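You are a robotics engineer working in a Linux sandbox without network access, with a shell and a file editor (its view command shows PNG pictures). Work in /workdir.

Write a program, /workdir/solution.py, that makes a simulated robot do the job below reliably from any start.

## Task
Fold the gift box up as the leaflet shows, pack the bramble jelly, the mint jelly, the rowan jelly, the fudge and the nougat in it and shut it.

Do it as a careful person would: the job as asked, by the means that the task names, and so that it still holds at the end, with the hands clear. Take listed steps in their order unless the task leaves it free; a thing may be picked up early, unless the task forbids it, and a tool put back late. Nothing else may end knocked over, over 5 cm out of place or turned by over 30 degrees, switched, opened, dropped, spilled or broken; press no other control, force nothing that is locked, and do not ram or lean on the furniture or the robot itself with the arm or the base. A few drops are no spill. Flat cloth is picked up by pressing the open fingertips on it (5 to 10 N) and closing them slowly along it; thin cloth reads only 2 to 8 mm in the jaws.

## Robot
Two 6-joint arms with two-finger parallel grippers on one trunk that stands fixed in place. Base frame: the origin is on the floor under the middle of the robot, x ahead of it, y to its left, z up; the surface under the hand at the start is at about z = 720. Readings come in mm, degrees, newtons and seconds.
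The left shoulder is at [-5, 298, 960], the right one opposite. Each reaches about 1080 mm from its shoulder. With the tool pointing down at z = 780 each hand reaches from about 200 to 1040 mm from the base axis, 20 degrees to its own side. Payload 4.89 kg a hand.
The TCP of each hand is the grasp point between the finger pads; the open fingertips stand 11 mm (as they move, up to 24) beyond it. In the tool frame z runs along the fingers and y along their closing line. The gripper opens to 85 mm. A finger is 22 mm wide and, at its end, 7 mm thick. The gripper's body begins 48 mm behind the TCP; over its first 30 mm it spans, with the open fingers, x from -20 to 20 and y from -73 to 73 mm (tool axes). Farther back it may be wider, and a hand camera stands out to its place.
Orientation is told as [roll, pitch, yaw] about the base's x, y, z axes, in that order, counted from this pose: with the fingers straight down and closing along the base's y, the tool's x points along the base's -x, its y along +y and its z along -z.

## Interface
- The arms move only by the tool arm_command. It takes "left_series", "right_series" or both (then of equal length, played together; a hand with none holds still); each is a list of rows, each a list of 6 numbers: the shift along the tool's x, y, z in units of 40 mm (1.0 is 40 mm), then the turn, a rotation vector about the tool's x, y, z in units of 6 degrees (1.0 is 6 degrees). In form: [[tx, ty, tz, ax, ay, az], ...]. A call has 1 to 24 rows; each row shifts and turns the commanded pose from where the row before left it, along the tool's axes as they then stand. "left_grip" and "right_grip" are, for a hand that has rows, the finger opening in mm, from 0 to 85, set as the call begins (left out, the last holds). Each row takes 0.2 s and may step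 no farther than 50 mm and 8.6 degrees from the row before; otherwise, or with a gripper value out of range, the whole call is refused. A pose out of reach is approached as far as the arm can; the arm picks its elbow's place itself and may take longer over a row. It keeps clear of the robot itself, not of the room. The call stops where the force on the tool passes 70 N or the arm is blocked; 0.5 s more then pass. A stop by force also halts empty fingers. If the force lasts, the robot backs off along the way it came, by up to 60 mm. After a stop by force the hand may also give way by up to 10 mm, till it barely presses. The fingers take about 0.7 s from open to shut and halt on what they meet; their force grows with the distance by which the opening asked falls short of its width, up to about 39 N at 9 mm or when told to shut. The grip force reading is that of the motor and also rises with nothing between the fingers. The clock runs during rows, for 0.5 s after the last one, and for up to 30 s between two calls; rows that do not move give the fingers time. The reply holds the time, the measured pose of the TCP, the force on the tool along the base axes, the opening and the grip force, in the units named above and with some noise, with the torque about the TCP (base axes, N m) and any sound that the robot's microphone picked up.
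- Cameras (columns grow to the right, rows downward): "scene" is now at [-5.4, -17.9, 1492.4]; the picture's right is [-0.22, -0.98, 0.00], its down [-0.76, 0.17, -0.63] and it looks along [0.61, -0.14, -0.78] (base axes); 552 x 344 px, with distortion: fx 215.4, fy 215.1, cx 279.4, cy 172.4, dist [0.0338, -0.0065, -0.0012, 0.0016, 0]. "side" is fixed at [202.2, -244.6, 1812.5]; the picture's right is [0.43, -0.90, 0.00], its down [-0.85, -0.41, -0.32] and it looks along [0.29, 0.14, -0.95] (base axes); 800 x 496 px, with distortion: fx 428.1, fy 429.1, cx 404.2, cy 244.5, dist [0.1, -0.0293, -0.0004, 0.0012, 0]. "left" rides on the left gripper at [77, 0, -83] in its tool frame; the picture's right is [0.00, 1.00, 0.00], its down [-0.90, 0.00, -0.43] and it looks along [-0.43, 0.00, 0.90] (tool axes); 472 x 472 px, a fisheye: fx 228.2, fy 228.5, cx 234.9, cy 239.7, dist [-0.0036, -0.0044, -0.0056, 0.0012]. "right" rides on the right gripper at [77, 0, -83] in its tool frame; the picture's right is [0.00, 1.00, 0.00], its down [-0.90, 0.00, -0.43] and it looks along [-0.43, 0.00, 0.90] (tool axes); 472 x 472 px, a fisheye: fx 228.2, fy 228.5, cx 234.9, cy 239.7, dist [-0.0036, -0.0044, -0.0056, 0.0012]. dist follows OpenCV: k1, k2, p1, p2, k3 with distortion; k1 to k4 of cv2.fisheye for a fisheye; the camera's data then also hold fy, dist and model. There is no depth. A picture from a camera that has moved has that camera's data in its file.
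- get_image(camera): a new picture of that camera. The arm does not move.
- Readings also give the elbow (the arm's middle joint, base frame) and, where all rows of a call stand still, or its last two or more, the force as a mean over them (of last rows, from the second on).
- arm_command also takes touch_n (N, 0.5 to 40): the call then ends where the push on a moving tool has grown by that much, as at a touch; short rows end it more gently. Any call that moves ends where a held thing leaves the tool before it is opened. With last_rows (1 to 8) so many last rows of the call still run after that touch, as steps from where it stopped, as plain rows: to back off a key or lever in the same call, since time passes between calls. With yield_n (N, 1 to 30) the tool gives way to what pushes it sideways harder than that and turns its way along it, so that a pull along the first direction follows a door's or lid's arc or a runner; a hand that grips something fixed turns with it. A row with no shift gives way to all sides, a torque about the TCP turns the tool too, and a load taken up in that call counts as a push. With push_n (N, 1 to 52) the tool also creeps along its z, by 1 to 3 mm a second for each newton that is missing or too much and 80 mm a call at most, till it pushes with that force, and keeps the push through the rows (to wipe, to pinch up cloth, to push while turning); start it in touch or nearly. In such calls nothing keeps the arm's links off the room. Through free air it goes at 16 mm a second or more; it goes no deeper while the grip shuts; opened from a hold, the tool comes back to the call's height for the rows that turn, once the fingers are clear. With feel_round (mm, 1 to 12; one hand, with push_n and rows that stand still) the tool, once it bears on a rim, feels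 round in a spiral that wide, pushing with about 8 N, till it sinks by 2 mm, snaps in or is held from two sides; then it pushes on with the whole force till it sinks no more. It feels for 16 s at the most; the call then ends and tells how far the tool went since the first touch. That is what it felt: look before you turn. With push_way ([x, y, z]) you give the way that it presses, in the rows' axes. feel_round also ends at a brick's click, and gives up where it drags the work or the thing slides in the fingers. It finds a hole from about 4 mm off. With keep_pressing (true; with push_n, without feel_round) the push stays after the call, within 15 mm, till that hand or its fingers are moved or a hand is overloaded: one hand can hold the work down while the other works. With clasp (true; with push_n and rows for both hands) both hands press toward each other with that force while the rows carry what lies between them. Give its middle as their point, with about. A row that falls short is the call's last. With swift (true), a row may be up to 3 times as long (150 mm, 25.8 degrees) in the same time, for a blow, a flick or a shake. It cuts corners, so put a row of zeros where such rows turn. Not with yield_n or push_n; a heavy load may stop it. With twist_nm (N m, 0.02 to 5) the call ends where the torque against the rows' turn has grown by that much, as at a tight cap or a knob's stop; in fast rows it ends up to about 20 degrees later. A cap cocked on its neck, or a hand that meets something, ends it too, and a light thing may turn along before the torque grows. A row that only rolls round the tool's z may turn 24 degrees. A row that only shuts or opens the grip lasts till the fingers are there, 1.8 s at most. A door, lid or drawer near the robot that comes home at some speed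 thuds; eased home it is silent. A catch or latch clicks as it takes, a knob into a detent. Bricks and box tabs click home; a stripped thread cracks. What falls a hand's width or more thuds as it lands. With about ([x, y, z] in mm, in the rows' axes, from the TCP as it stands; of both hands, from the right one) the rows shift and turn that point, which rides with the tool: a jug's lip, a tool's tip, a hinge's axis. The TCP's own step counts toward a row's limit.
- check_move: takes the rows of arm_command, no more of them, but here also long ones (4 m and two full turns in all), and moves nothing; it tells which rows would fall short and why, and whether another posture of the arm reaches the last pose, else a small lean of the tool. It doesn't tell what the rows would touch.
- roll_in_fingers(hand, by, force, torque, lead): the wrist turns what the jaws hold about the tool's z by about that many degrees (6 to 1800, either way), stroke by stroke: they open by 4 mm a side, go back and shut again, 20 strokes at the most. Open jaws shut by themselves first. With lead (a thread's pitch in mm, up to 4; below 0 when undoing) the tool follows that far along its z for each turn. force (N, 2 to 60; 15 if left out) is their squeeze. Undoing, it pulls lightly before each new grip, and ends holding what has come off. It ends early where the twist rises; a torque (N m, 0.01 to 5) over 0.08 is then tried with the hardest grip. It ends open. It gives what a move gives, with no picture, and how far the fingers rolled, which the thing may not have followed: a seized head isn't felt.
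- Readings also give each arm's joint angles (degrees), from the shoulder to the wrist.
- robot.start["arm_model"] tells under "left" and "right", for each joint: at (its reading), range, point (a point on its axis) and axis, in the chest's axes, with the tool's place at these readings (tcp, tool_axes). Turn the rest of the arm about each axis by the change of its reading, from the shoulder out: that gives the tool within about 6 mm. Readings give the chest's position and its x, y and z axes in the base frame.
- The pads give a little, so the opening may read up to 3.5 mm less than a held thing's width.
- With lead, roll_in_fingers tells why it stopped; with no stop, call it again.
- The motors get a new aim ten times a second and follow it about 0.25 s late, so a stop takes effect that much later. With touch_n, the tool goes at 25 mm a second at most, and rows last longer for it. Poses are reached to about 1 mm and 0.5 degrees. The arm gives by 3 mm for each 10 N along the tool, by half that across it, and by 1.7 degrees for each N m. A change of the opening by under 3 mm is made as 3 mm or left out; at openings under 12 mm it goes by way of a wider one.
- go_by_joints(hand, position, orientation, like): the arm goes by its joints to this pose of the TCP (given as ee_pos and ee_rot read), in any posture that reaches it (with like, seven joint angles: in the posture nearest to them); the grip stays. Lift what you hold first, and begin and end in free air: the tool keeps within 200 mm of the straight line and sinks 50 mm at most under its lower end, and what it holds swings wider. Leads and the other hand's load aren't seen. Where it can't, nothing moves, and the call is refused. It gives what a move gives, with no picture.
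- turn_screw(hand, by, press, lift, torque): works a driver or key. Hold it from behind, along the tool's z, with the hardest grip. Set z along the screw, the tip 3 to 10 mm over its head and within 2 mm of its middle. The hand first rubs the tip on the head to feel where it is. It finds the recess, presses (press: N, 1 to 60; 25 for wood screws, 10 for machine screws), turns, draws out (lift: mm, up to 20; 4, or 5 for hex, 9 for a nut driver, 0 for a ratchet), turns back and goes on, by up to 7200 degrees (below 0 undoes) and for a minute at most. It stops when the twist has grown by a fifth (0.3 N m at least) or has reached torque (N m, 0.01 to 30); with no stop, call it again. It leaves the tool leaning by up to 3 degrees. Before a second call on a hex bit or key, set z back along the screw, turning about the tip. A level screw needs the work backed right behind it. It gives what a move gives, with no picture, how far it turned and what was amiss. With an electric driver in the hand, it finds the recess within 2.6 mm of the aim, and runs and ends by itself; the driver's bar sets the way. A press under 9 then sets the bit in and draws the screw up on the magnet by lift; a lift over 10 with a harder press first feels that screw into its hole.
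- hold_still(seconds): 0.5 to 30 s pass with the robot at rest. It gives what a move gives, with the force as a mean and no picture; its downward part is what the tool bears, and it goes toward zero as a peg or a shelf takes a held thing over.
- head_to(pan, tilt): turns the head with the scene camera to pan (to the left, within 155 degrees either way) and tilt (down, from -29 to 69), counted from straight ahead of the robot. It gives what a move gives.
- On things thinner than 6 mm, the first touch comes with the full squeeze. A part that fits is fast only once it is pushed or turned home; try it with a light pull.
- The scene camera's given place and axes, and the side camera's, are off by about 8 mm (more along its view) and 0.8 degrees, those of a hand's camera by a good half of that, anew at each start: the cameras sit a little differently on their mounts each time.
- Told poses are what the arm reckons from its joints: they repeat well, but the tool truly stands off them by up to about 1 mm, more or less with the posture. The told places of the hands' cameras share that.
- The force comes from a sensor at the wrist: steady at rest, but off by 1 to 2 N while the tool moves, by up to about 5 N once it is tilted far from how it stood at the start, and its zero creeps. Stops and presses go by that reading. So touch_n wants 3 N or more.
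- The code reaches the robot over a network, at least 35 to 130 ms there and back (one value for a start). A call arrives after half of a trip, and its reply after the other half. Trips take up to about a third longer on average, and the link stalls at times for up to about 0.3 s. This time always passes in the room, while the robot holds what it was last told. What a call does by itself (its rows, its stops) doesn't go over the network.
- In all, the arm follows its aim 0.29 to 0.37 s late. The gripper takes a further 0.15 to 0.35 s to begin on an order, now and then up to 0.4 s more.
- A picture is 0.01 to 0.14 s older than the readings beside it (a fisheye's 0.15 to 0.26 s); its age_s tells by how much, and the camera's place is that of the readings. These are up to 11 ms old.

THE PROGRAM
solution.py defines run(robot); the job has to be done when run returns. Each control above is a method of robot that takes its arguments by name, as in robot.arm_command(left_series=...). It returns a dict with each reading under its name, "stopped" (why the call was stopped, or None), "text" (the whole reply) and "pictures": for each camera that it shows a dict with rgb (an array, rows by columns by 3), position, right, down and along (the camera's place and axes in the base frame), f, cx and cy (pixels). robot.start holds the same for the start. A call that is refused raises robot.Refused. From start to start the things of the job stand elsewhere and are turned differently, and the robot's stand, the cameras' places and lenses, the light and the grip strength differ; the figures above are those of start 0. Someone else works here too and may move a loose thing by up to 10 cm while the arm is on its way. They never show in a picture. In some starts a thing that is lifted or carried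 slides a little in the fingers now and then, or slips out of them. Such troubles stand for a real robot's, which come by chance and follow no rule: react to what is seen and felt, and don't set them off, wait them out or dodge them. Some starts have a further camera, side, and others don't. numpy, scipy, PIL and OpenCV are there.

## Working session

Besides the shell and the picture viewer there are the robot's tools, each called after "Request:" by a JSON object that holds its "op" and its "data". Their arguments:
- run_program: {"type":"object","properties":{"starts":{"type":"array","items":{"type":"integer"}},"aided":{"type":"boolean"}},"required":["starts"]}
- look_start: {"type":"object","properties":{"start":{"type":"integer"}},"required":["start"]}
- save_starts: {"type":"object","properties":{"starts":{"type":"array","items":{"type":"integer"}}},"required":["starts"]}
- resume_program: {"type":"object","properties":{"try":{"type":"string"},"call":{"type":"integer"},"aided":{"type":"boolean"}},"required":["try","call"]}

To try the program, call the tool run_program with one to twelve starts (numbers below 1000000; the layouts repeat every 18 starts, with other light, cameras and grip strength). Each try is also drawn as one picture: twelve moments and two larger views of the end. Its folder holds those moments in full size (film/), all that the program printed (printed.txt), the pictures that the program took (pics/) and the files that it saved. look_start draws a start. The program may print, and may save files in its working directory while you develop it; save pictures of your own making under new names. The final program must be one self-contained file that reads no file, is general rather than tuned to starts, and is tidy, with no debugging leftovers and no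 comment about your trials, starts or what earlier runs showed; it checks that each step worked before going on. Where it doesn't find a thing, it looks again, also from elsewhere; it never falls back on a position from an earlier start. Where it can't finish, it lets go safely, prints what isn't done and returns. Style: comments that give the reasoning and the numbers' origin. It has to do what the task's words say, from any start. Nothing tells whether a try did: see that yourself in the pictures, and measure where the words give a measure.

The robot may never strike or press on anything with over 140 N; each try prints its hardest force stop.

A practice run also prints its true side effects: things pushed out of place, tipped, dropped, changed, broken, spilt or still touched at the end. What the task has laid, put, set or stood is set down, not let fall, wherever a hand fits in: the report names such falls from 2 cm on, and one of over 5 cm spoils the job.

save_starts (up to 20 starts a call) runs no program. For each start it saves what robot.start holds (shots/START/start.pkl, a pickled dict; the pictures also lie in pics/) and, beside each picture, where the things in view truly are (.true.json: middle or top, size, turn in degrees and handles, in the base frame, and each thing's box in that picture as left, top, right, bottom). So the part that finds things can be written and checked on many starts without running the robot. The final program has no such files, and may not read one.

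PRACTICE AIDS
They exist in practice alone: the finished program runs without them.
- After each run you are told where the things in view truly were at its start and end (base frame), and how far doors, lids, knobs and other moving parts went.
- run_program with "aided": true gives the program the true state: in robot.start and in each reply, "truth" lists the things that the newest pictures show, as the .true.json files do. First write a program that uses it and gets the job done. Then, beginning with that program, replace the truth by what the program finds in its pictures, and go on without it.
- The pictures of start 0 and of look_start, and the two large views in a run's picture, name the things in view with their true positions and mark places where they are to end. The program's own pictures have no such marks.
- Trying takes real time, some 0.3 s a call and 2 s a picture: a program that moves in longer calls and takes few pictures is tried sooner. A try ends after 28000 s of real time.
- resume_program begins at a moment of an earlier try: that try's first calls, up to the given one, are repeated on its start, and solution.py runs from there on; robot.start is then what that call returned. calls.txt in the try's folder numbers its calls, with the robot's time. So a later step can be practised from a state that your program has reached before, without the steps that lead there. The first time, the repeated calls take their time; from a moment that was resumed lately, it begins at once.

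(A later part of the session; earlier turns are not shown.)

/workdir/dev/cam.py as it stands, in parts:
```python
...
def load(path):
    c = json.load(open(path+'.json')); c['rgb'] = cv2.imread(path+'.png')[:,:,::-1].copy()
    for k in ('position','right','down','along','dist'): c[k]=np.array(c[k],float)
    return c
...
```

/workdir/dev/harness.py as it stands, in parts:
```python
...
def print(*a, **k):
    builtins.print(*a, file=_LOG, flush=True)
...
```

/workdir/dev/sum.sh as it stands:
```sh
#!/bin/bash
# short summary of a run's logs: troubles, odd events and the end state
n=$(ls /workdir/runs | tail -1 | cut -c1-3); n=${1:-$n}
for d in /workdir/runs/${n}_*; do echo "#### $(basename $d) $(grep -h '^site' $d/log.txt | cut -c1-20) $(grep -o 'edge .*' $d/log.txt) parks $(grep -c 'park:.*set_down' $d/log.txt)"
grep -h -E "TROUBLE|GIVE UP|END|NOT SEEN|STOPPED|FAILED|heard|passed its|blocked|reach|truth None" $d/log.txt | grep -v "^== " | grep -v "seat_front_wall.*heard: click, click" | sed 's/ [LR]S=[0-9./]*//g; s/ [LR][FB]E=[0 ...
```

```bash
cd /workdir; dev/sum.sh
```

```text
#### 050_start1 site 714.0 60 mounts edge 524.0 [] parks 2
   [489] pack:1015>pick:960>travel:948 left hand out of reach, approached as far as the arm can: row 13 (row 13: joint 6 at its end (1 is at the shoulder); short by 10.0 mm and 8.0 degrees)
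TROUBLE pack the nougat : a pose was out of reach ['pack:1015', 'pick:960', 'travel:948', 'go:648', 'move:629']
   [496] pack:1015>pick:960>travel:948 left hand out of reach, approached as far as the arm can: row 3 (row 3: joint 6 at its end (1 is at the shoulder); short by 9.0 mm and 7.0 degrees)
TROUBLE pack the nougat : a pose was out of reach ['pack:1015', 'pick:960', 'travel:948', 'go:648', 'move:629']
   [503] pack:1015>pick:960>travel:948 left hand out of reach, approached as far as the arm can: row 3 (row 3: joint 6 at its end (1 is at the shoulder); short by 10.0 mm and 8.0 degrees)
TROUBLE pack the nougat : a pose was out of reach ['pack:1015', 'pick:960', 'travel:948', 'go:648', 'move:629']
   [510] pack:1015>pick:960>travel:948 left hand out of reach, approached as far as the arm can: row 3 (row 3: joint 6 at its end (1 is at the shoulder); short by 10.0 mm and 8.0 degrees)
TROUBLE pack the nougat : a pose was out of reach ['pack:1015', 'pick:960', 'travel:948', 'go:648', 'move:629']
GIVE UP
#### 050_start14 site 734.0 -110 moun edge 568.0 [] parks 2
   spot[473] fud NOT SEEN truth {'name': 'fudge', 'centre': [699.0, -145.0, 735.0], 'size': [70.0, 42.0, 24.0], 'yaw': -89.0, 'tilt': 0, 'foot_top_z': [723.0, 747.0]}
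TROUBLE pack the fudge : the fudge does not stand where it was put ['pack:1028', 'set_down:995']
   spot[482] fud NOT SEEN truth {'name': 'fudge', 'centre': [699.0, -145.0, 735.0], 'size': [70.0, 42.0, 24.0], 'yaw': -89.0, 'tilt': 0, 'foot_top_z': [723.0, 747.0]}
TROUBLE pack the fudge : the fudge is no longer where it was ['pack:1015', 'pick:963']
   hold[526] nou y19 l10 w=38.4 g=0.1 z=811.1 F[ 0.9 -0.3  0.8] STOPPED
TROUBLE pack the nougat : the nougat is not in the fingers ['pack:1015', 'pick:973', '_ch:1563', 'check_hold:980']
   TT[628] END FW=89.5 WT=94.2 IW=85.0 BW=87.5 LW=91.4 FL=87.5 lF[1.6 0.5 0.1] rF[ 0.3  0.  -1.6]
BW=87 LID=91/92
#### 050_start15 site 750.0 -100 moun edge 572.0 [] parks 3
   hold[493] fud y-54 l0 w=38.4 g=0.0 z=827.8 F[ 1.1 -0.4 -0.4] STOPPED
TROUBLE pack the fudge : the fudge is not in the fingers ['pack:1018', 'pick:973', '_ch:1563', 'check_hold:980']
   hold[533] nou y-11 l0 w=38.4 g=0.1 z=828.1 F[ 1.1 -0.3  0.6] STOPPED
TROUBLE pack the nougat : the nougat is not in the fingers ['pack:1023', '_ch:1563', 'check_hold:980']
   TT[622] END FW=89.5 WT=92.6 IW=86.6 BW=87.6 LW=92.0 FL=86.6 lF[ 0.6 -0.2  0.3] rF[ 0.3  1.4 -1.2]
BW=87 LID=90/93
#### 050_start16 site 666.0 70 mounts edge 476.0 [] parks 1
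   TT[527] END FW=89.5 WT=92.5 IW=86.7 BW=87.5 RW=90.1 FL=87.6 lF[0.6 0.8 1.1] rF[ 0.8 -0.6  0.3]
BW=88 LID=90/92
#### 050_start2 site 712.0 -50 mount edge 528.0 [] parks 3
TROUBLE pack the bramble jelly : the bramble jelly is not in the fingers ['pack:1015', 'pick:971', '_ch:1563', 'check_hold:980']
   hold[465] min y0 l0 w=31.2 g=0.0 z=838.1 F[0.  0.  0.1] STOPPED
TROUBLE pack the mint jelly : the mint jelly is not in the fingers ['pack:1023', '_ch:1563', 'check_hold:980']
   spot[474] min NOT SEEN truth {'name': 'mint jelly', 'centre': [748.0, -41.0, 744.0], 'size': [43.0, 43.0, 42.0], 'yaw': -46.0, 'tilt': 180, 'foot_top_z': [723.0, 765.0]}
TROUBLE pack the mint jelly : the mint jelly is no longer where it was ['pack:1015', 'pick:963']
   spot[484] min NOT SEEN truth {'name': 'mint jelly', 'centre': [748.0, -41.0, 744.0], 'size': [43.0, 43.0, 42.0], 'yaw': -46.0, 'tilt': 180, 'foot_top_z': [723.0, 765.0]}
   spot[488] min NOT SEEN truth {'name': 'mint jelly', 'centre': [748.0, -41.0, 744.0], 'size': [43.0, 43.0, 42.0], 'yaw': -46.0, 'tilt': 180, 'foot_top_z': [723.0, 765.0]}
   spot[492] min NOT SEEN truth {'name': 'mint jelly', 'centre': [748.0, -41.0, 744.0], 'size': [43.0, 43.0, 42.0], 'yaw': -46.0, 'tilt': 180, 'foot_top_z': [723.0, 765.0]}
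   spot[496] min NOT SEEN truth {'name': 'mint jelly', 'centre': [748.0, -41.0, 744.0], 'size': [43.0, 43.0, 42.0], 'yaw': -46.0, 'tilt': 180, 'foot_top_z': [723.0, 765.0]}
TROUBLE pack the mint jelly : the mint jelly is not in sight ['pack:1015', 'pick:955', 'seek:779']
   spot[506] min NOT SEEN truth {'name': 'mint jelly', 'centre': [748.0, -41.0, 744.0], 'size': [43.0, 43.0, 42.0], 'yaw': -46.0, 'tilt': 180, 'foot_top_z': [723.0, 765.0]}
   spot[510] min NOT SEEN truth {'name': 'mint jelly', 'centre': [748.0, -41.0, 744.0], 'size': [43.0, 43.0, 42.0], 'yaw': -46.0, 'tilt': 180, 'foot_top_z': [723.0, 765.0]}
   spot[514] min NOT SEEN truth {'name': 'mint jelly', 'centre': [748.0, -41.0, 744.0], 'size': [43.0, 43.0, 42.0], 'yaw': -46.0, 'tilt': 180, 'foot_top_z': [723.0, 765.0]}
   spot[518] min NOT SEEN truth {'name': 'mint jelly', 'centre': [748.0, -41.0, 744.0], 'size': [43.0, 43.0, 42.0], 'yaw': -46.0, 'tilt': 180, 'foot_top_z': [723.0, 765.0]}
#### 050_start4 site 742.0 -100 moun edge 576.0 [] parks 4
TROUBLE fold up the lid's wings and flap : the right wing does not stay folded ['wings_and_flap:1401', 'verify:1127']
TROUBLE fold up the lid's wings and flap : the right wing does not stay folded ['wings_and_flap:1401', 'verify:1127']
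   TT[672] END FW=89.5 WT=94.2 IW=85.0 BW=87.5 LW=91.0 FL=87.6 lF[0.7 1.4 0.4] rF[ 1.  -1.1 -0.2]
BW=87 LID=91/92
#### 050_start6 site 738.0 -100 moun edge 572.0 [] parks 2
   TT[549] END FW=89.5 WT=93.8 IW=85.4 BW=87.5 LW=90.8 FL=87.0 lF[ 0.4  1.  -0.8] rF[ 1.2  1.5 -0.4]
BW=87 LID=90/93
#### 050_start9 site 738.0 -100 moun edge 572.0 [] parks 2
TROUBLE shut the lid : the holding hand found nothing to press on ['shut_lid:1458', 'stand_lid_up:1427', 'hold:1132', 'press:687']
   TT[580] END FW=89.5 WT=94.2 IW=84.9 BW=87.5 LW=90.2 FL=87.3 lF[0.3 0.6 0.3] rF[0.3 0.2 0.2]
BW=87 LID=91/92
```

```bash
cd /workdir
python3 - <<'E'
import pickle
s=pickle.load(open('/workdir/shots/1/start.pkl','rb'))
for h in ('left','right'):
    m=s['arm_model'][h]; js=m['joints'] if isinstance(m,dict) and 'joints' in m else m
    print(h,[(j['at'],j['range']) for j in js] if isinstance(js,list) else js)
E
F="s/ [LR]S=[0-9./]*//g; s/ [LR][FB]E=[0-9./]*//g"
echo "## 2"; sed -n '/== 8/,/no longer/p' runs/050_start2/log.txt | sed "$F" | cut -c1-150
echo "## 14"; sed -n '/== 12/,/== 13/p' runs/050_start14/log.txt | sed "$F" | cut -c1-150
echo "## 15"; sed -n '/== 11/,/== 13/p' runs/050_start15/log.txt | sed "$F" | cut -c1-150 | grep -v TT
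echo "## 9"; sed -n '/== 11/,/END/p' runs/050_start9/log.txt | sed "$F" | cut -c1-150
echo "## 4"; sed -n '/== 7/,/== 8/p' runs/050_start4/log.txt | sed "$F" | cut -c1-170 | grep "^\["
```

```text
left {'at': [16.57, 10.63, 0.0, 100.19, 110.79, 89.98, 16.6], 'range': [[-170.0, 170.0], [-95.0, 112.0], [0.0, 0.0], [2.0, 164.0], [-66.0, 273.0], [-170.0, 170.0], [-175.0, 175.0]], 'point': [[60.0, 420.0, 0.0], [20.6, 287.7, 0.0], [20.6, 287.7, 0.0], [133.1, 390.9, 417.7], [484.3, 286.4, 278.4], [448.1, 164.7, 278.4], [543.9, 136.1, 178.4]], 'axis': [[0.0, 0.0, -1.0], [0.2853, 0.9584, 0.0], [0.0, 0.0, 0.0], [0.2853, 0.9584, 0.0], [-0.2853, -0.9584, 0.0], [0.9584, -0.2853, -0.0004], [0.0005, 0.0002, 1.0]], 'slides': [False, False, False, False, False, False, False], 'tcp': [543.8, 136.1, 36.3], 'tool_axes': [[-1.0, -0.0004, 0.0005], [-0.0004, 1.0, -0.0002], [-0.0005, -0.0002, -1.0]]}
right {'at': [-10.99, 11.26, 0.0, 95.92, 107.18, 89.98, -10.99], 'range': [[-170.0, 170.0], [-95.0, 112.0], [0.0, 0.0], [2.0, 164.0], [-66.0, 273.0], [-170.0, 170.0], [-175.0, 175.0]], 'point': [[60.0, -420.0, 0.0], [86.3, -284.5, 0.0], [86.3, -284.5, 0.0], [142.8, -429.0, 416.8], [510.4, -500.4, 301.0], [534.7, -375.7, 301.0], [632.8, -394.7, 201.0]], 'axis': [[0.0, 0.0, 1.0], [0.1906, 0.9817, 0.0], [0.0, 0.0, 0.0], [0.1906, 0.9817, 0.0], [-0.1906, -0.9817, 0.0], [-0.9817, 0.1906, 0.0], [0.0, 0.0003, -1.0]], 'slides': [False, False, False, False, False, False, False], 'tcp': [632.8, -394.7, 59.0], 'tool_axes': [[-1.0, 0.0, 0.0], [0.0, 1.0, 0.0003], [0.0, 0.0003, -1.0]]}
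## 2
== 8 pack the bramble jelly: call 412 t=762
   spot[417] bra at [ 604. -328.] err [1. 1.] z741.0
   hold[422] bra y0 l0 w=31.2 g=0.0 z=757.5 F[0.2 0.3 0.2]
TROUBLE pack the bramble jelly : the bramble jelly is not in the fingers ['pack:1015', 'pick:971', '_ch:1563', 'check_hold:980']
   TT[424]  FW=89.5 WT=94.4 IW=84.8 LW=91.2 FL=79.5 lF[-0.4  0.5  0.7] rF[0.2 0.3 0.2]
   spot[431] bra at [ 610. -398.] err [1. 1.] z741.0
   spot[434] bra at [ 609. -398.] err [0. 1.] z741.0
   hold[439] bra y0 l0 w=42.8 g=21.6 z=757.7 F[ 0.1 -0.6  0.4]
   hold[440] bra y0 l0 w=42.8 g=21.0 z=837.4 F[-0.2 -0.2 -2.3]
   hold[441] bra y0 l0 w=42.8 g=20.6 z=837.9 F[-0.7  0.  -1.2]
[444] t=806 pack:1025 0.52 box 708.2 -56.5 719.3 -2.2 (err 1.2 -2.5 -0.2) FL=81
   [446] pack:1028>set_down:986 stopped in row 9 (right hand): TOUCH
   hold[446] bra y0 l0 w=42.8 g=20.6 z=760.5 F[0.  0.6 0.1]
   spot[453] bra at [654. -16.] err [2. 0.] z744.0
== 9 pack the mint jelly: call 453 t=821
   spot[458] min at [ 837. -295.] err [0. 0.] z741.0
   hold[463] min y0 l0 w=42.8 g=21.1 z=758.0 F[ 0.3 -0.7  0.5]
   hold[464] min y0 l0 w=42.8 g=21.3 z=838.5 F[-0.1 -0.4 -1.9]
   [465] pack:1023>travel:948 stopped in row 10 (right hand): the held thing left the tool
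   hold[465] min y0 l0 w=31.2 g=0.0 z=838.1 F[0.  0.  0.1] STOPPED
TROUBLE pack the mint jelly : the mint jelly is not in the fingers ['pack:1023', '_ch:1563', 'check_hold:980']
   TT[467]  FW=89.5 WT=94.4 IW=84.8 lF[-0.6 -0.4  0.5] rF[0.  0.  0.1]
   spot[474] min NOT SEEN truth {'name': 'mint jelly', 'centre': [748.0, -41.0, 744.0], 'size': [43.0, 43.0, 42.0], 'yaw': -46.0, 'tilt': 180, 'foot_t
TROUBLE pack the mint jelly : the mint jelly is no longer where it was ['pack:1015', 'pick:963']
## 14
== 12 pack the nougat: call 515 t=955
   spot[520] nou at [980. 331.] err [-4.  0.] 1 z732.0
   hold[525] nou y19 l10 w=41.2 g=5.9 z=749.2 F[0.5 0.1 1.4]
   [526] pack:1015>pick:973 stopped in row 5 (left hand): the held thing left the tool
   hold[526] nou y19 l10 w=38.4 g=0.1 z=811.1 F[ 0.9 -0.3  0.8] STOPPED
TROUBLE pack the nougat : the nougat is not in the fingers ['pack:1015', 'pick:973', '_ch:1563', 'check_hold:980']
   TT[528]  FW=89.5 WT=94.3 IW=84.9 RW=90.7 FL=77.8 lF[ 0.9 -0.3  0.8] rF[ 0.5 -1.1  0.2]
   spot[535] nou at [980. 333.] err [-4.  1.] -1 z732.0
   hold[540] nou y17 l10 w=41.5 g=5.7 z=749.1 F[0.9 0.5 1.7]
   hold[541] nou y17 l10 w=41.2 g=5.8 z=828.7 F[ 0.5 -0.4 -0.1]
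   hold[542] nou y17 l10 w=41.2 g=5.5 z=828.8 F[0.8 0.2 0.7]
   [544] pack:1017>park:1008>set_down:986 stopped in row 9 (left hand): TOUCH
   hold[544] nou y17 l10 w=41.2 g=5.7 z=749.0 F[ 1.2 -0.1  1.4]
   spot[551] nou at [916. 338.] err [-3.  1.] 0 z732.0
   spot[556] nou at [916. 337.] err [-3.  0.] 0 z732.0
   hold[561] nou y17 l0 w=41.2 g=5.9 z=747.6 F[1.1 0.4 1.3]
   hold[562] nou y17 l0 w=41.2 g=5.9 z=827.8 F[ 1.3  0.2 -0.6]
   hold[563] nou y17 l0 w=41.2 g=5.8 z=826.8 F[0.8 0.7 0. ]
[566] t=1032 pack:1025 0.61 box 731.7 -112.0 719.5 0.7 (err -2.3 0.0 -0.3) FL=79
   [568] pack:1028>set_down:986 stopped in row 9 (left hand): TOUCH
   hold[568] nou y17 l0 w=41.2 g=5.3 z=750.4 F[0.9 0.3 1.6]
   spot[575] nou at [ 763. -137.] err [-1.  1.] -1 z735.0
== 13 check the contents: call 575 t=1048
## 15
== 11 pack the fudge: call 461 t=852
   spot[466] fud at [993. 287.] err [-1. -2.] -1 z732.0
   hold[471] fud y36 l18 w=69.2 g=6.4 z=744.7 F[1.1 0.2 1.5]
   hold[472] fud y36 l18 w=69.2 g=6.5 z=823.6 F[ 0.7  0.3 -0.5]
   hold[473] fud y36 l18 w=69.2 g=6.8 z=823.9 F[ 1.5  0.  -0.1]
   [475] pack:1017>park:1008>set_down:986 stopped in row 9 (left hand): TOUCH
   hold[475] fud y36 l18 w=69.2 g=6.7 z=744.3 F[0.9 0.  1.7]
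   spot[482] fud at [916. 294.] err [-1. -2.] 0 z732.0
   spot[487] fud at [916. 295.] err [-1. -1.] -1 z732.0
   hold[492] fud y-54 l0 w=41.2 g=7.1 z=747.4 F[ 0.6 -0.3  1.3]
   [493] pack:1018>pick:973 stopped in row 6 (left hand): the held thing left the tool
   hold[493] fud y-54 l0 w=38.4 g=0.0 z=827.8 F[ 1.1 -0.4 -0.4] STOPPED
TROUBLE pack the fudge : the fudge is not in the fingers ['pack:1018', 'pick:973', '_ch:1563', 'check_hold:980']
   spot[502] fud at [915. 296.] err [0. 0.] -1 z732.0
   hold[507] fud y-53 l0 w=41.2 g=7.5 z=747.7 F[ 0.5 -0.4  0.7]
   hold[508] fud y-53 l0 w=41.2 g=6.9 z=827.3 F[ 1.1 -0.4 -0.6]
   hold[509] fud y-53 l0 w=41.2 g=7.1 z=827.4 F[ 1.1 -0.1 -0.4]
[512] t=928 pack:1025 0.65 box 751.6 -102.5 719.6 1.7 (err -0.4 -1.5 -0.3) FL=74
   [514] pack:1028>set_down:986 stopped in row 9 (left hand): TOUCH
   hold[514] fud y-53 l0 w=41.2 g=7.2 z=750.5 F[1.  0.  0.7]
   spot[521] fud at [ 720. -133.] err [ 0. -1.] -2 z735.0
== 12 pack the nougat: call 521 t=944
   spot[526] nou at [669. 499.] err [-2. -2.] 0 z732.0
   hold[531] nou y-11 l0 w=41.2 g=6.6 z=749.1 F[ 0.8 -0.3  0.8]
   hold[532] nou y-11 l0 w=41.2 g=6.6 z=828.7 F[ 1.  -0.4 -0.5]
   [533] pack:1023>travel:948 stopped in row 8 (left hand): the held thing left the tool
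   hold[533] nou y-11 l0 w=38.4 g=0.1 z=828.1 F[ 1.1 -0.3  0.6] STOPPED
TROUBLE pack the nougat : the nougat is not in the fingers ['pack:1023', '_ch:1563', 'check_hold:980']
   spot[542] nou at [694. 375.] err [-2.  0.] -2 z732.0
   spot[545] nou at [695. 375.] err [-1.  0.] 0 z732.0
   hold[550] nou y-26 l0 w=41.2 g=8.0 z=747.4 F[ 0.5 -0.8  1.4]
   hold[551] nou y-26 l0 w=41.2 g=7.8 z=827.1 F[ 0.6 -0.1 -0.5]
   hold[552] nou y-26 l0 w=41.2 g=7.0 z=827.2 F[ 0.8 -0.3  0.3]
[555] t=992 pack:1025 0.60 box 751.2 -102.4 719.6 1.6 (err -0.8 -1.4 -0.4) FL=74
   [557] pack:1028>set_down:986 stopped in row 9 (left hand): TOUCH
   hold[557] nou y-26 l0 w=41.2 g=7.1 z=750.6 F[ 0.9 -0.3  0.9]
   spot[564] nou at [ 784. -133.] err [ 0. -1.] -1 z735.0
== 13 check the contents: call 564 t=1007
## 9
== 11 pack the fudge: call 460 t=857
   spot[465] fud at [723. 503.] err [-1.  0.] 1 z732.0
   hold[470] fud y39 l0 w=41.1 g=8.9 z=747.2 F[0.4 0.8 0.8]
   hold[471] fud y39 l0 w=41.1 g=9.1 z=826.9 F[0.  0.4 0.1]
   hold[472] fud y39 l0 w=41.1 g=9.1 z=826.6 F[ 0.2  1.  -0.1]
[475] t=880 pack:1025 0.67 box 736.2 -101.3 719.3 -0.9 (err 0.2 -1.3 0.1) FL=81
   [477] pack:1028>set_down:986 stopped in row 9 (left hand): TOUCH
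   hold[477] fud y39 l0 w=41.1 g=9.1 z=750.2 F[-0.3  0.5  1.1]
   spot[484] fud at [ 703. -127.] err [0. 1.] 1 z735.0
== 12 pack the nougat: call 484 t=895
   spot[489] nou at [845. 489.] err [-2.  0.] -1 z732.0
   hold[494] nou y37 l0 w=41.1 g=9.4 z=747.4 F[-0.2 -0.1  2. ]
   hold[495] nou y37 l0 w=41.1 g=9.1 z=826.8 F[-0.2  0.6 -0.6]
   hold[496] nou y37 l0 w=41.1 g=9.5 z=826.8 F[ 0.2  0.7 -0.1]
[499] t=919 pack:1025 0.77 box 736.3 -101.3 719.3 -0.9 (err 0.3 -1.3 0.1) FL=81
   [501] pack:1028>set_down:986 stopped in row 9 (left hand): TOUCH
   hold[501] nou y37 l0 w=41.1 g=9.4 z=750.5 F[0.  1.  1.1]
   spot[508] nou at [ 769. -129.] err [0. 1.] 1 z735.0
== 13 check the contents: call 508 t=934
[513] t=941 check_contents:1406 0.66 box 736.6 -98.9 719.3 -0.7 (err 0.6 1.1 0.3) FL=78/79
== 14 shut the lid: call 513 t=941
[518] t=946 shut_lid:1456>find_lid:1355 0.61 box 736.7 -98.7 719.3 -0.7 (err 0.7 1.3 0.3) FL=78/79
TROUBLE shut the lid : the holding hand found nothing to press on ['shut_lid:1458', 'stand_lid_up:1427', 'hold:1132', 'press:687']
   TT[527]  FW=89.5 WT=93.9 IW=85.3 lF[0.1 0.5 0.7] rF[1.2 1.8 7. ]
[534] t=971 shut_lid:1456>find_lid:1354>follow_lid:805 0.69 box 736.8 -110.9 719.3 -0.6 (err 0.8 1.1 -0.6) BW=4 FL=79/79
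[542] t=984 shut_lid:1458>stand_lid_up:1427>hold:1133 0.72 box 736.2 -110.2 719.3 -0.7 (err 0.2 1.8 -0.7) BW=4 FL=80
[554] t=1012 shut_lid:1458>stand_lid_up:1436>follow_lid:805 0.63 box 736.0 -110.8 719.3 -0.7 (err 0.0 1.2 -0.7) BW=90 LID=10/9 FL=78/79
   [562] shut_lid:1462 stopped in row 2 (left hand): the held thing left the tool
   [563] shut_lid:1462 stopped in row 3 (left hand): the held thing left the tool
   [567] shut_lid:1464 stopped in row 12 (left hand): the held thing left the tool
[576] t=1058 shut_lid:1469>follow_lid:805 0.64 box 736.9 -111.7 719.3 -0.5 (err -0.1 0.3 -0.5) BW=87 LID=91/92
   TT[580] END FW=89.5 WT=94.2 IW=84.9 BW=87.5 LW=90.2 FL=87.3 lF[0.3 0.6 0.3] rF[0.3 0.2 0.2]
## 4
[356] t=634 wings_and_flap:1392>prepare:1117 0.68 box 745.0 -98.5 719.6 1.1 (err 2.0 0.5 0.1)
[364] t=648 wings_and_flap:1393>pin:1140>hold:1133 0.52 box 745.3 -97.7 719.6 1.1 (err 2.3 1.3 0.1)
[381] t=688 wings_and_flap:1398>fold_panel:1194 0.44 box 743.2 -98.5 719.6 -0.7 (err 3.2 1.5 0.3)
[397] t=728 wings_and_flap:1398>fold_panel:1194 0.73 box 742.6 -98.8 719.6 0.2 (err 2.6 1.2 0.2)
[413] t=768 wings_and_flap:1400>fold_panel:1194 0.71 box 743.3 -99.8 719.6 0.3 (err 3.3 1.2 0.3) FL=81/79
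[418] t=776 wings_and_flap:1401>verify:1124 0.66 box 741.2 -102.0 719.6 0.1 (err 1.2 -0.0 0.1) FL=74/79
[427] t=783 wings_and_flap:1392>prepare:1117 0.66 box 741.5 -101.9 719.6 0.1 (err 1.5 0.1 0.1) FL=74/79
[436] t=797 wings_and_flap:1393>pin:1140>hold:1133 0.54 box 742.5 -101.2 719.6 0.4 (err 2.5 -0.2 0.4) BW=0/3 FL=78/79
[441] t=802 wings_and_flap:1401>verify:1124 0.65 box 741.2 -102.2 719.6 0.2 (err 2.2 -0.2 0.2) RW=83/90 FL=73/79
[450] t=810 wings_and_flap:1392>prepare:1117 0.68 box 740.9 -102.2 719.6 0.2 (err 1.9 -0.2 0.2) RW=83/90 FL=73/79
[457] t=822 wings_and_flap:1393>pin:1140>hold:1133 0.46 box 742.4 -102.5 719.6 0.5 (err 3.4 -1.5 0.5) BW=0/4 RW=83/90 FL=77/79
[469] t=850 wings_and_flap:1398>fold_panel:1194 0.64 box 742.5 -100.6 719.6 0.4 (err 3.5 1.4 0.4) BW=0/4 FL=80/79
[474] t=857 wings_and_flap:1401>verify:1124 0.62 box 740.6 -102.5 719.6 0.2 (err 1.6 -0.5 0.2) FL=71/79
```

```bash
cd /workdir && ls && wc -l src/*.py && cat src/a_head.py src/b_model.py
```

```text
dev
pics
runs
shots
solution.py
src
start0
   69 src/a_head.py
  132 src/b_model.py
  157 src/c_vision.py
  187 src/d_find.py
  144 src/e_arms.py
  122 src/f_look.py
  229 src/g_move.py
  432 src/h_fold.py
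   37 src/i_run.py
 1509 total
"""Fold the mailer-type gift box, pack three jars and two cartons in it, and shut it.

Lengths are in mm, angles in degrees, forces in N. A pose is a 4 x 4 matrix in the base frame.
The box's own frame lies on the table under the middle of its base, with y toward the lid.
"""
import math
import re
from contextlib import suppress
from functools import partial

import cv2
import numpy as np
from scipy import ndimage
from scipy.spatial.transform import Rotation

HANDS = ('left', 'right')
X, Y, Z = np.eye(3)
DOWN = np.diag([-1., 1., -1.])   # the tool's axes at roll, pitch and yaw zero


class Trouble(Exception):
    """A step can't be finished; the text says which."""


# ---------------------------------------------------------------- geometry

def unit(v):
    v = np.asarray(v, float)
    return v / np.linalg.norm(v)


def heading(deg):
    """The plane unit vector at that angle."""
    return np.array([math.cos(math.radians(deg)), math.sin(math.radians(deg))])


def wrap(deg, period=360):
    return (deg + period / 2) % period - period / 2


def turn(axis, deg):
    return cv2.Rodrigues(unit(axis) * math.radians(deg))[0]


def pose(point=(0, 0, 0), axes=np.eye(3)):
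    result = np.eye(4)
    result[:3, :3], result[:3, 3] = axes, point
    return result


def shifted(start, by):
    return pose(start[:3, 3] + by, start[:3, :3])


def carry(frame, points):
    """Points given in a frame, told in that frame's parent."""
    return np.asarray(points, float) @ frame[:3, :3].T + frame[:3, 3]


def step_between(a, b):
    """Shift and rotation vector (degrees) from pose a to pose b, along a's axes."""
    back = a[:3, :3].T
    return back @ (b[:3, 3] - a[:3, 3]), Rotation.from_matrix(back @ b[:3, :3]).as_rotvec(degrees=True)


def blend(a, b, share):
    shift, spin = step_between(a, b)
    return a @ pose(shift * share, Rotation.from_rotvec(spin * share, degrees=True).as_matrix())


# ---------------------------------------------------------------- the blank

# The blank's cut, measured on hand-camera pictures rectified onto the table.
CARD = 3.0                                   # thickness; the creases turn about its mid-plane
SIDE_X, SIDE_HEIGHT, EAR_Y = 96.6, 50.7, 83.3
FRONT_Y, WALL_HEIGHT, TOP_WIDTH, INNER_HEIGHT = -86.5, 50.9, 7.0, 47.4
BACK_Y, LID_Y, FLAP_Y, FLAP_HEIGHT = 86.7, 137.6, 300.8, 41.8
WING_X, WING_HEIGHT = 91.6, 42.9
TOP_Y = FRONT_Y - WALL_HEIGHT
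INNER_Y = TOP_Y - TOP_WIDTH


class Panel:
    """A flat piece of the blank. Its outline starts and ends on the crease that carries it."""

    def __init__(self, parent, crease, outward, outline, creased=()):
        self.parent = parent
        self.crease = np.array([*crease, CARD / 2])
        self.outward = np.array([*outward, 0.])
        self.outline = np.array(outline, float)
        self.cut = [i not in creased and i != len(outline) - 1 for i in range(len(outline))]


def cut_blank():
    def across(*half):
        return list(half) + [(-x, y) for x, y in reversed(half)]

    panels = {
        'base': Panel(None, (0, 0), (0, 1), across((SIDE_X, FRONT_Y), (SIDE_X, BACK_Y)), (0, 1, 2)),
        'front wall': Panel('base', (0, FRONT_Y), (0, -1), across((SIDE_X, FRONT_Y), (SIDE_X, TOP_Y)), (1,)),
        'wall top': Panel('front wall', (0, TOP_Y), (0, -1), across((93.3, TOP_Y), (93.3, INNER_Y)), (1,)),
        'inner wall': Panel('wall top', (0, INNER_Y), (0, -1), across(
            (93.3, INNER_Y), (90.8, -191.8), (69, -191.8), (68, -194.7), (37, -194.7), (36, -191.8))),
        'back wall': Panel('base', (0, BACK_Y), (0, 1), across((SIDE_X, BACK_Y), (SIDE_X, LID_Y)), (1,)),
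        'lid': Panel('back wall', (0, LID_Y), (0, 1), across((WING_X, LID_Y), (WING_X, FLAP_Y)), (0, 1, 2)),
        'flap': Panel('lid', (0, FLAP_Y), (0, 1), across((86.8, FLAP_Y), (75.2, FLAP_Y + FLAP_HEIGHT)))}
    for name, sx in (('left', -1), ('right', 1)):
        rim = SIDE_X + SIDE_HEIGHT
        panels[f'{name} side'] = Panel('base', (sx * SIDE_X, 0), (sx, 0), [
            (sx * x, y) for x, y in ((SIDE_X, -EAR_Y), (rim, -EAR_Y), (rim, EAR_Y), (SIDE_X, EAR_Y))], (0, 2))
        for end, sy in (('front', -1), ('back', 1)):
            panels[f'{name} {end} ear'] = Panel(f'{name} side', (0, sy * EAR_Y), (0, sy), [
                (sx * x, sy * y) for x, y in ((100, EAR_Y), (100, 141.5), (135, 141.5), (145.4, 121), (145.4, EAR_Y))])
        panels[f'{name} wing'] = Panel('lid', (sx * WING_X, 0), (sx, 0), [
            (sx * x, y) for x, y in ((WING_X, 143), (104, 148), (117, 160.5), (126.5, 175), (134.5, 190.5),
                                     (134.5, 276.6), (WING_X, 293.6))])
    return panels


def edge_samples(panels, spacing=6):
    """Points along all outlines: their panel, place, outward normal, and whether the edge is a cut."""
    rows = []
    for index, panel in enumerate(panels.values()):
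        ends = np.roll(panel.outline, -1, axis=0)
        sense = np.sign(np.sum(panel.outline[:, 0] * ends[:, 1] - panel.outline[:, 1] * ends[:, 0]))
        for a, b, cut in zip(panel.outline, ends, panel.cut):
            count = int(np.linalg.norm(b - a) / spacing) - 1
            along = unit(b - a)
            for i in range(count):
                rows.append((index, *(a + (b - a) * (i + 1) / (count + 1)), along[1] * sense, -along[0] * sense, cut))
    rows = np.array(rows)
    return rows[:, 0].astype(int), rows[:, 1:3], rows[:, 3:5], rows[:, 5] > 0


PANELS = cut_blank()
CREASES = [name for name in PANELS if name != 'base']
EDGE_PANEL, EDGE_POINT, EDGE_NORMAL, EDGE_CUT = edge_samples(PANELS)


def in_polygon(points, polygon):
    x, y = points[:, :1], points[:, 1:]
    a, b = polygon, np.roll(polygon, -1, axis=0)
    spans = (a[:, 1] > y) != (b[:, 1] > y)
    crossing = a[:, 0] + (y - a[:, 1]) * (b[:, 0] - a[:, 0]) / (b[:, 1] - a[:, 1] + 1e-9)
    return np.sum(spans & (x < crossing), axis=1) % 2 == 1


class Box(dict):
    """Where the box stands (x, y, z, yaw) and how far each crease is folded from flat."""

    def __init__(self, *values, **more):
        super().__init__(dict.fromkeys(CREASES, 0.))
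        self.update(*values, **more)

    def but(self, changes):
        return Box({**self, **changes})

    def frame(self):
        return pose((self['x'], self['y'], self['z']), turn(Z, self['yaw']))

    def mirror(self):
        """1 if the box's own x leads away from the robot, else -1."""
        return 1 if heading(self['yaw'])[0] > 0 else -1

    def working_frame(self):
        """The box's own frame, mirrored if need be so that x leads away from the robot."""
        return self.frame() @ np.diag([self.mirror(), 1., 1., 1.])

    def hands(self):
        """The hand at the front wall's end and the hand at the lid's end."""
        return ('right', 'left')[::self.mirror()]

    def toward(self, other, share):
        return self.but({key: self[key] + share * (wrap(other[key] - self[key]) if key == 'yaw' else
                                                   other[key] - self[key]) for key in ('x', 'y', 'yaw')})

    def distance(self, other):
        """How far the other box is shifted, and how far it is turned."""
        return math.hypot(other['x'] - self['x'], other['y'] - self['y']), abs(wrap(other['yaw'] - self['yaw']))

    def frames(self):
        """For each panel, the pose that takes it from the flat blank to its present place."""
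        frames = {'base': self.frame()}
        for name in CREASES:
            panel = PANELS[name]
            fold = turn((panel.outward[1], -panel.outward[0], 0), self[name])
            frames[name] = frames[panel.parent] @ pose(panel.crease - fold @ panel.crease, fold)
        return np.array(list(frames.values()))

    def first_hit(self, eye, points, skip):
        """At which share of the way from eye to each point the card is first met, own panel aside."""
        nearest = np.full(len(points), np.inf)
        for index, (frame, panel) in enumerate(zip(self.frames(), PANELS.values())):
            back = np.linalg.inv(frame)
            start = carry(back, eye)
            rays = carry(back, points) - start
            share = (CARD / 2 - start[2]) / (rays[:, 2] + 1e-9)
            hit = (share > 0) & (skip != index) & in_polygon(start[:2] + rays[:, :2] * share[:, None], panel.outline)
            nearest = np.where(hit, np.minimum(nearest, share), nearest)
        return nearest
```

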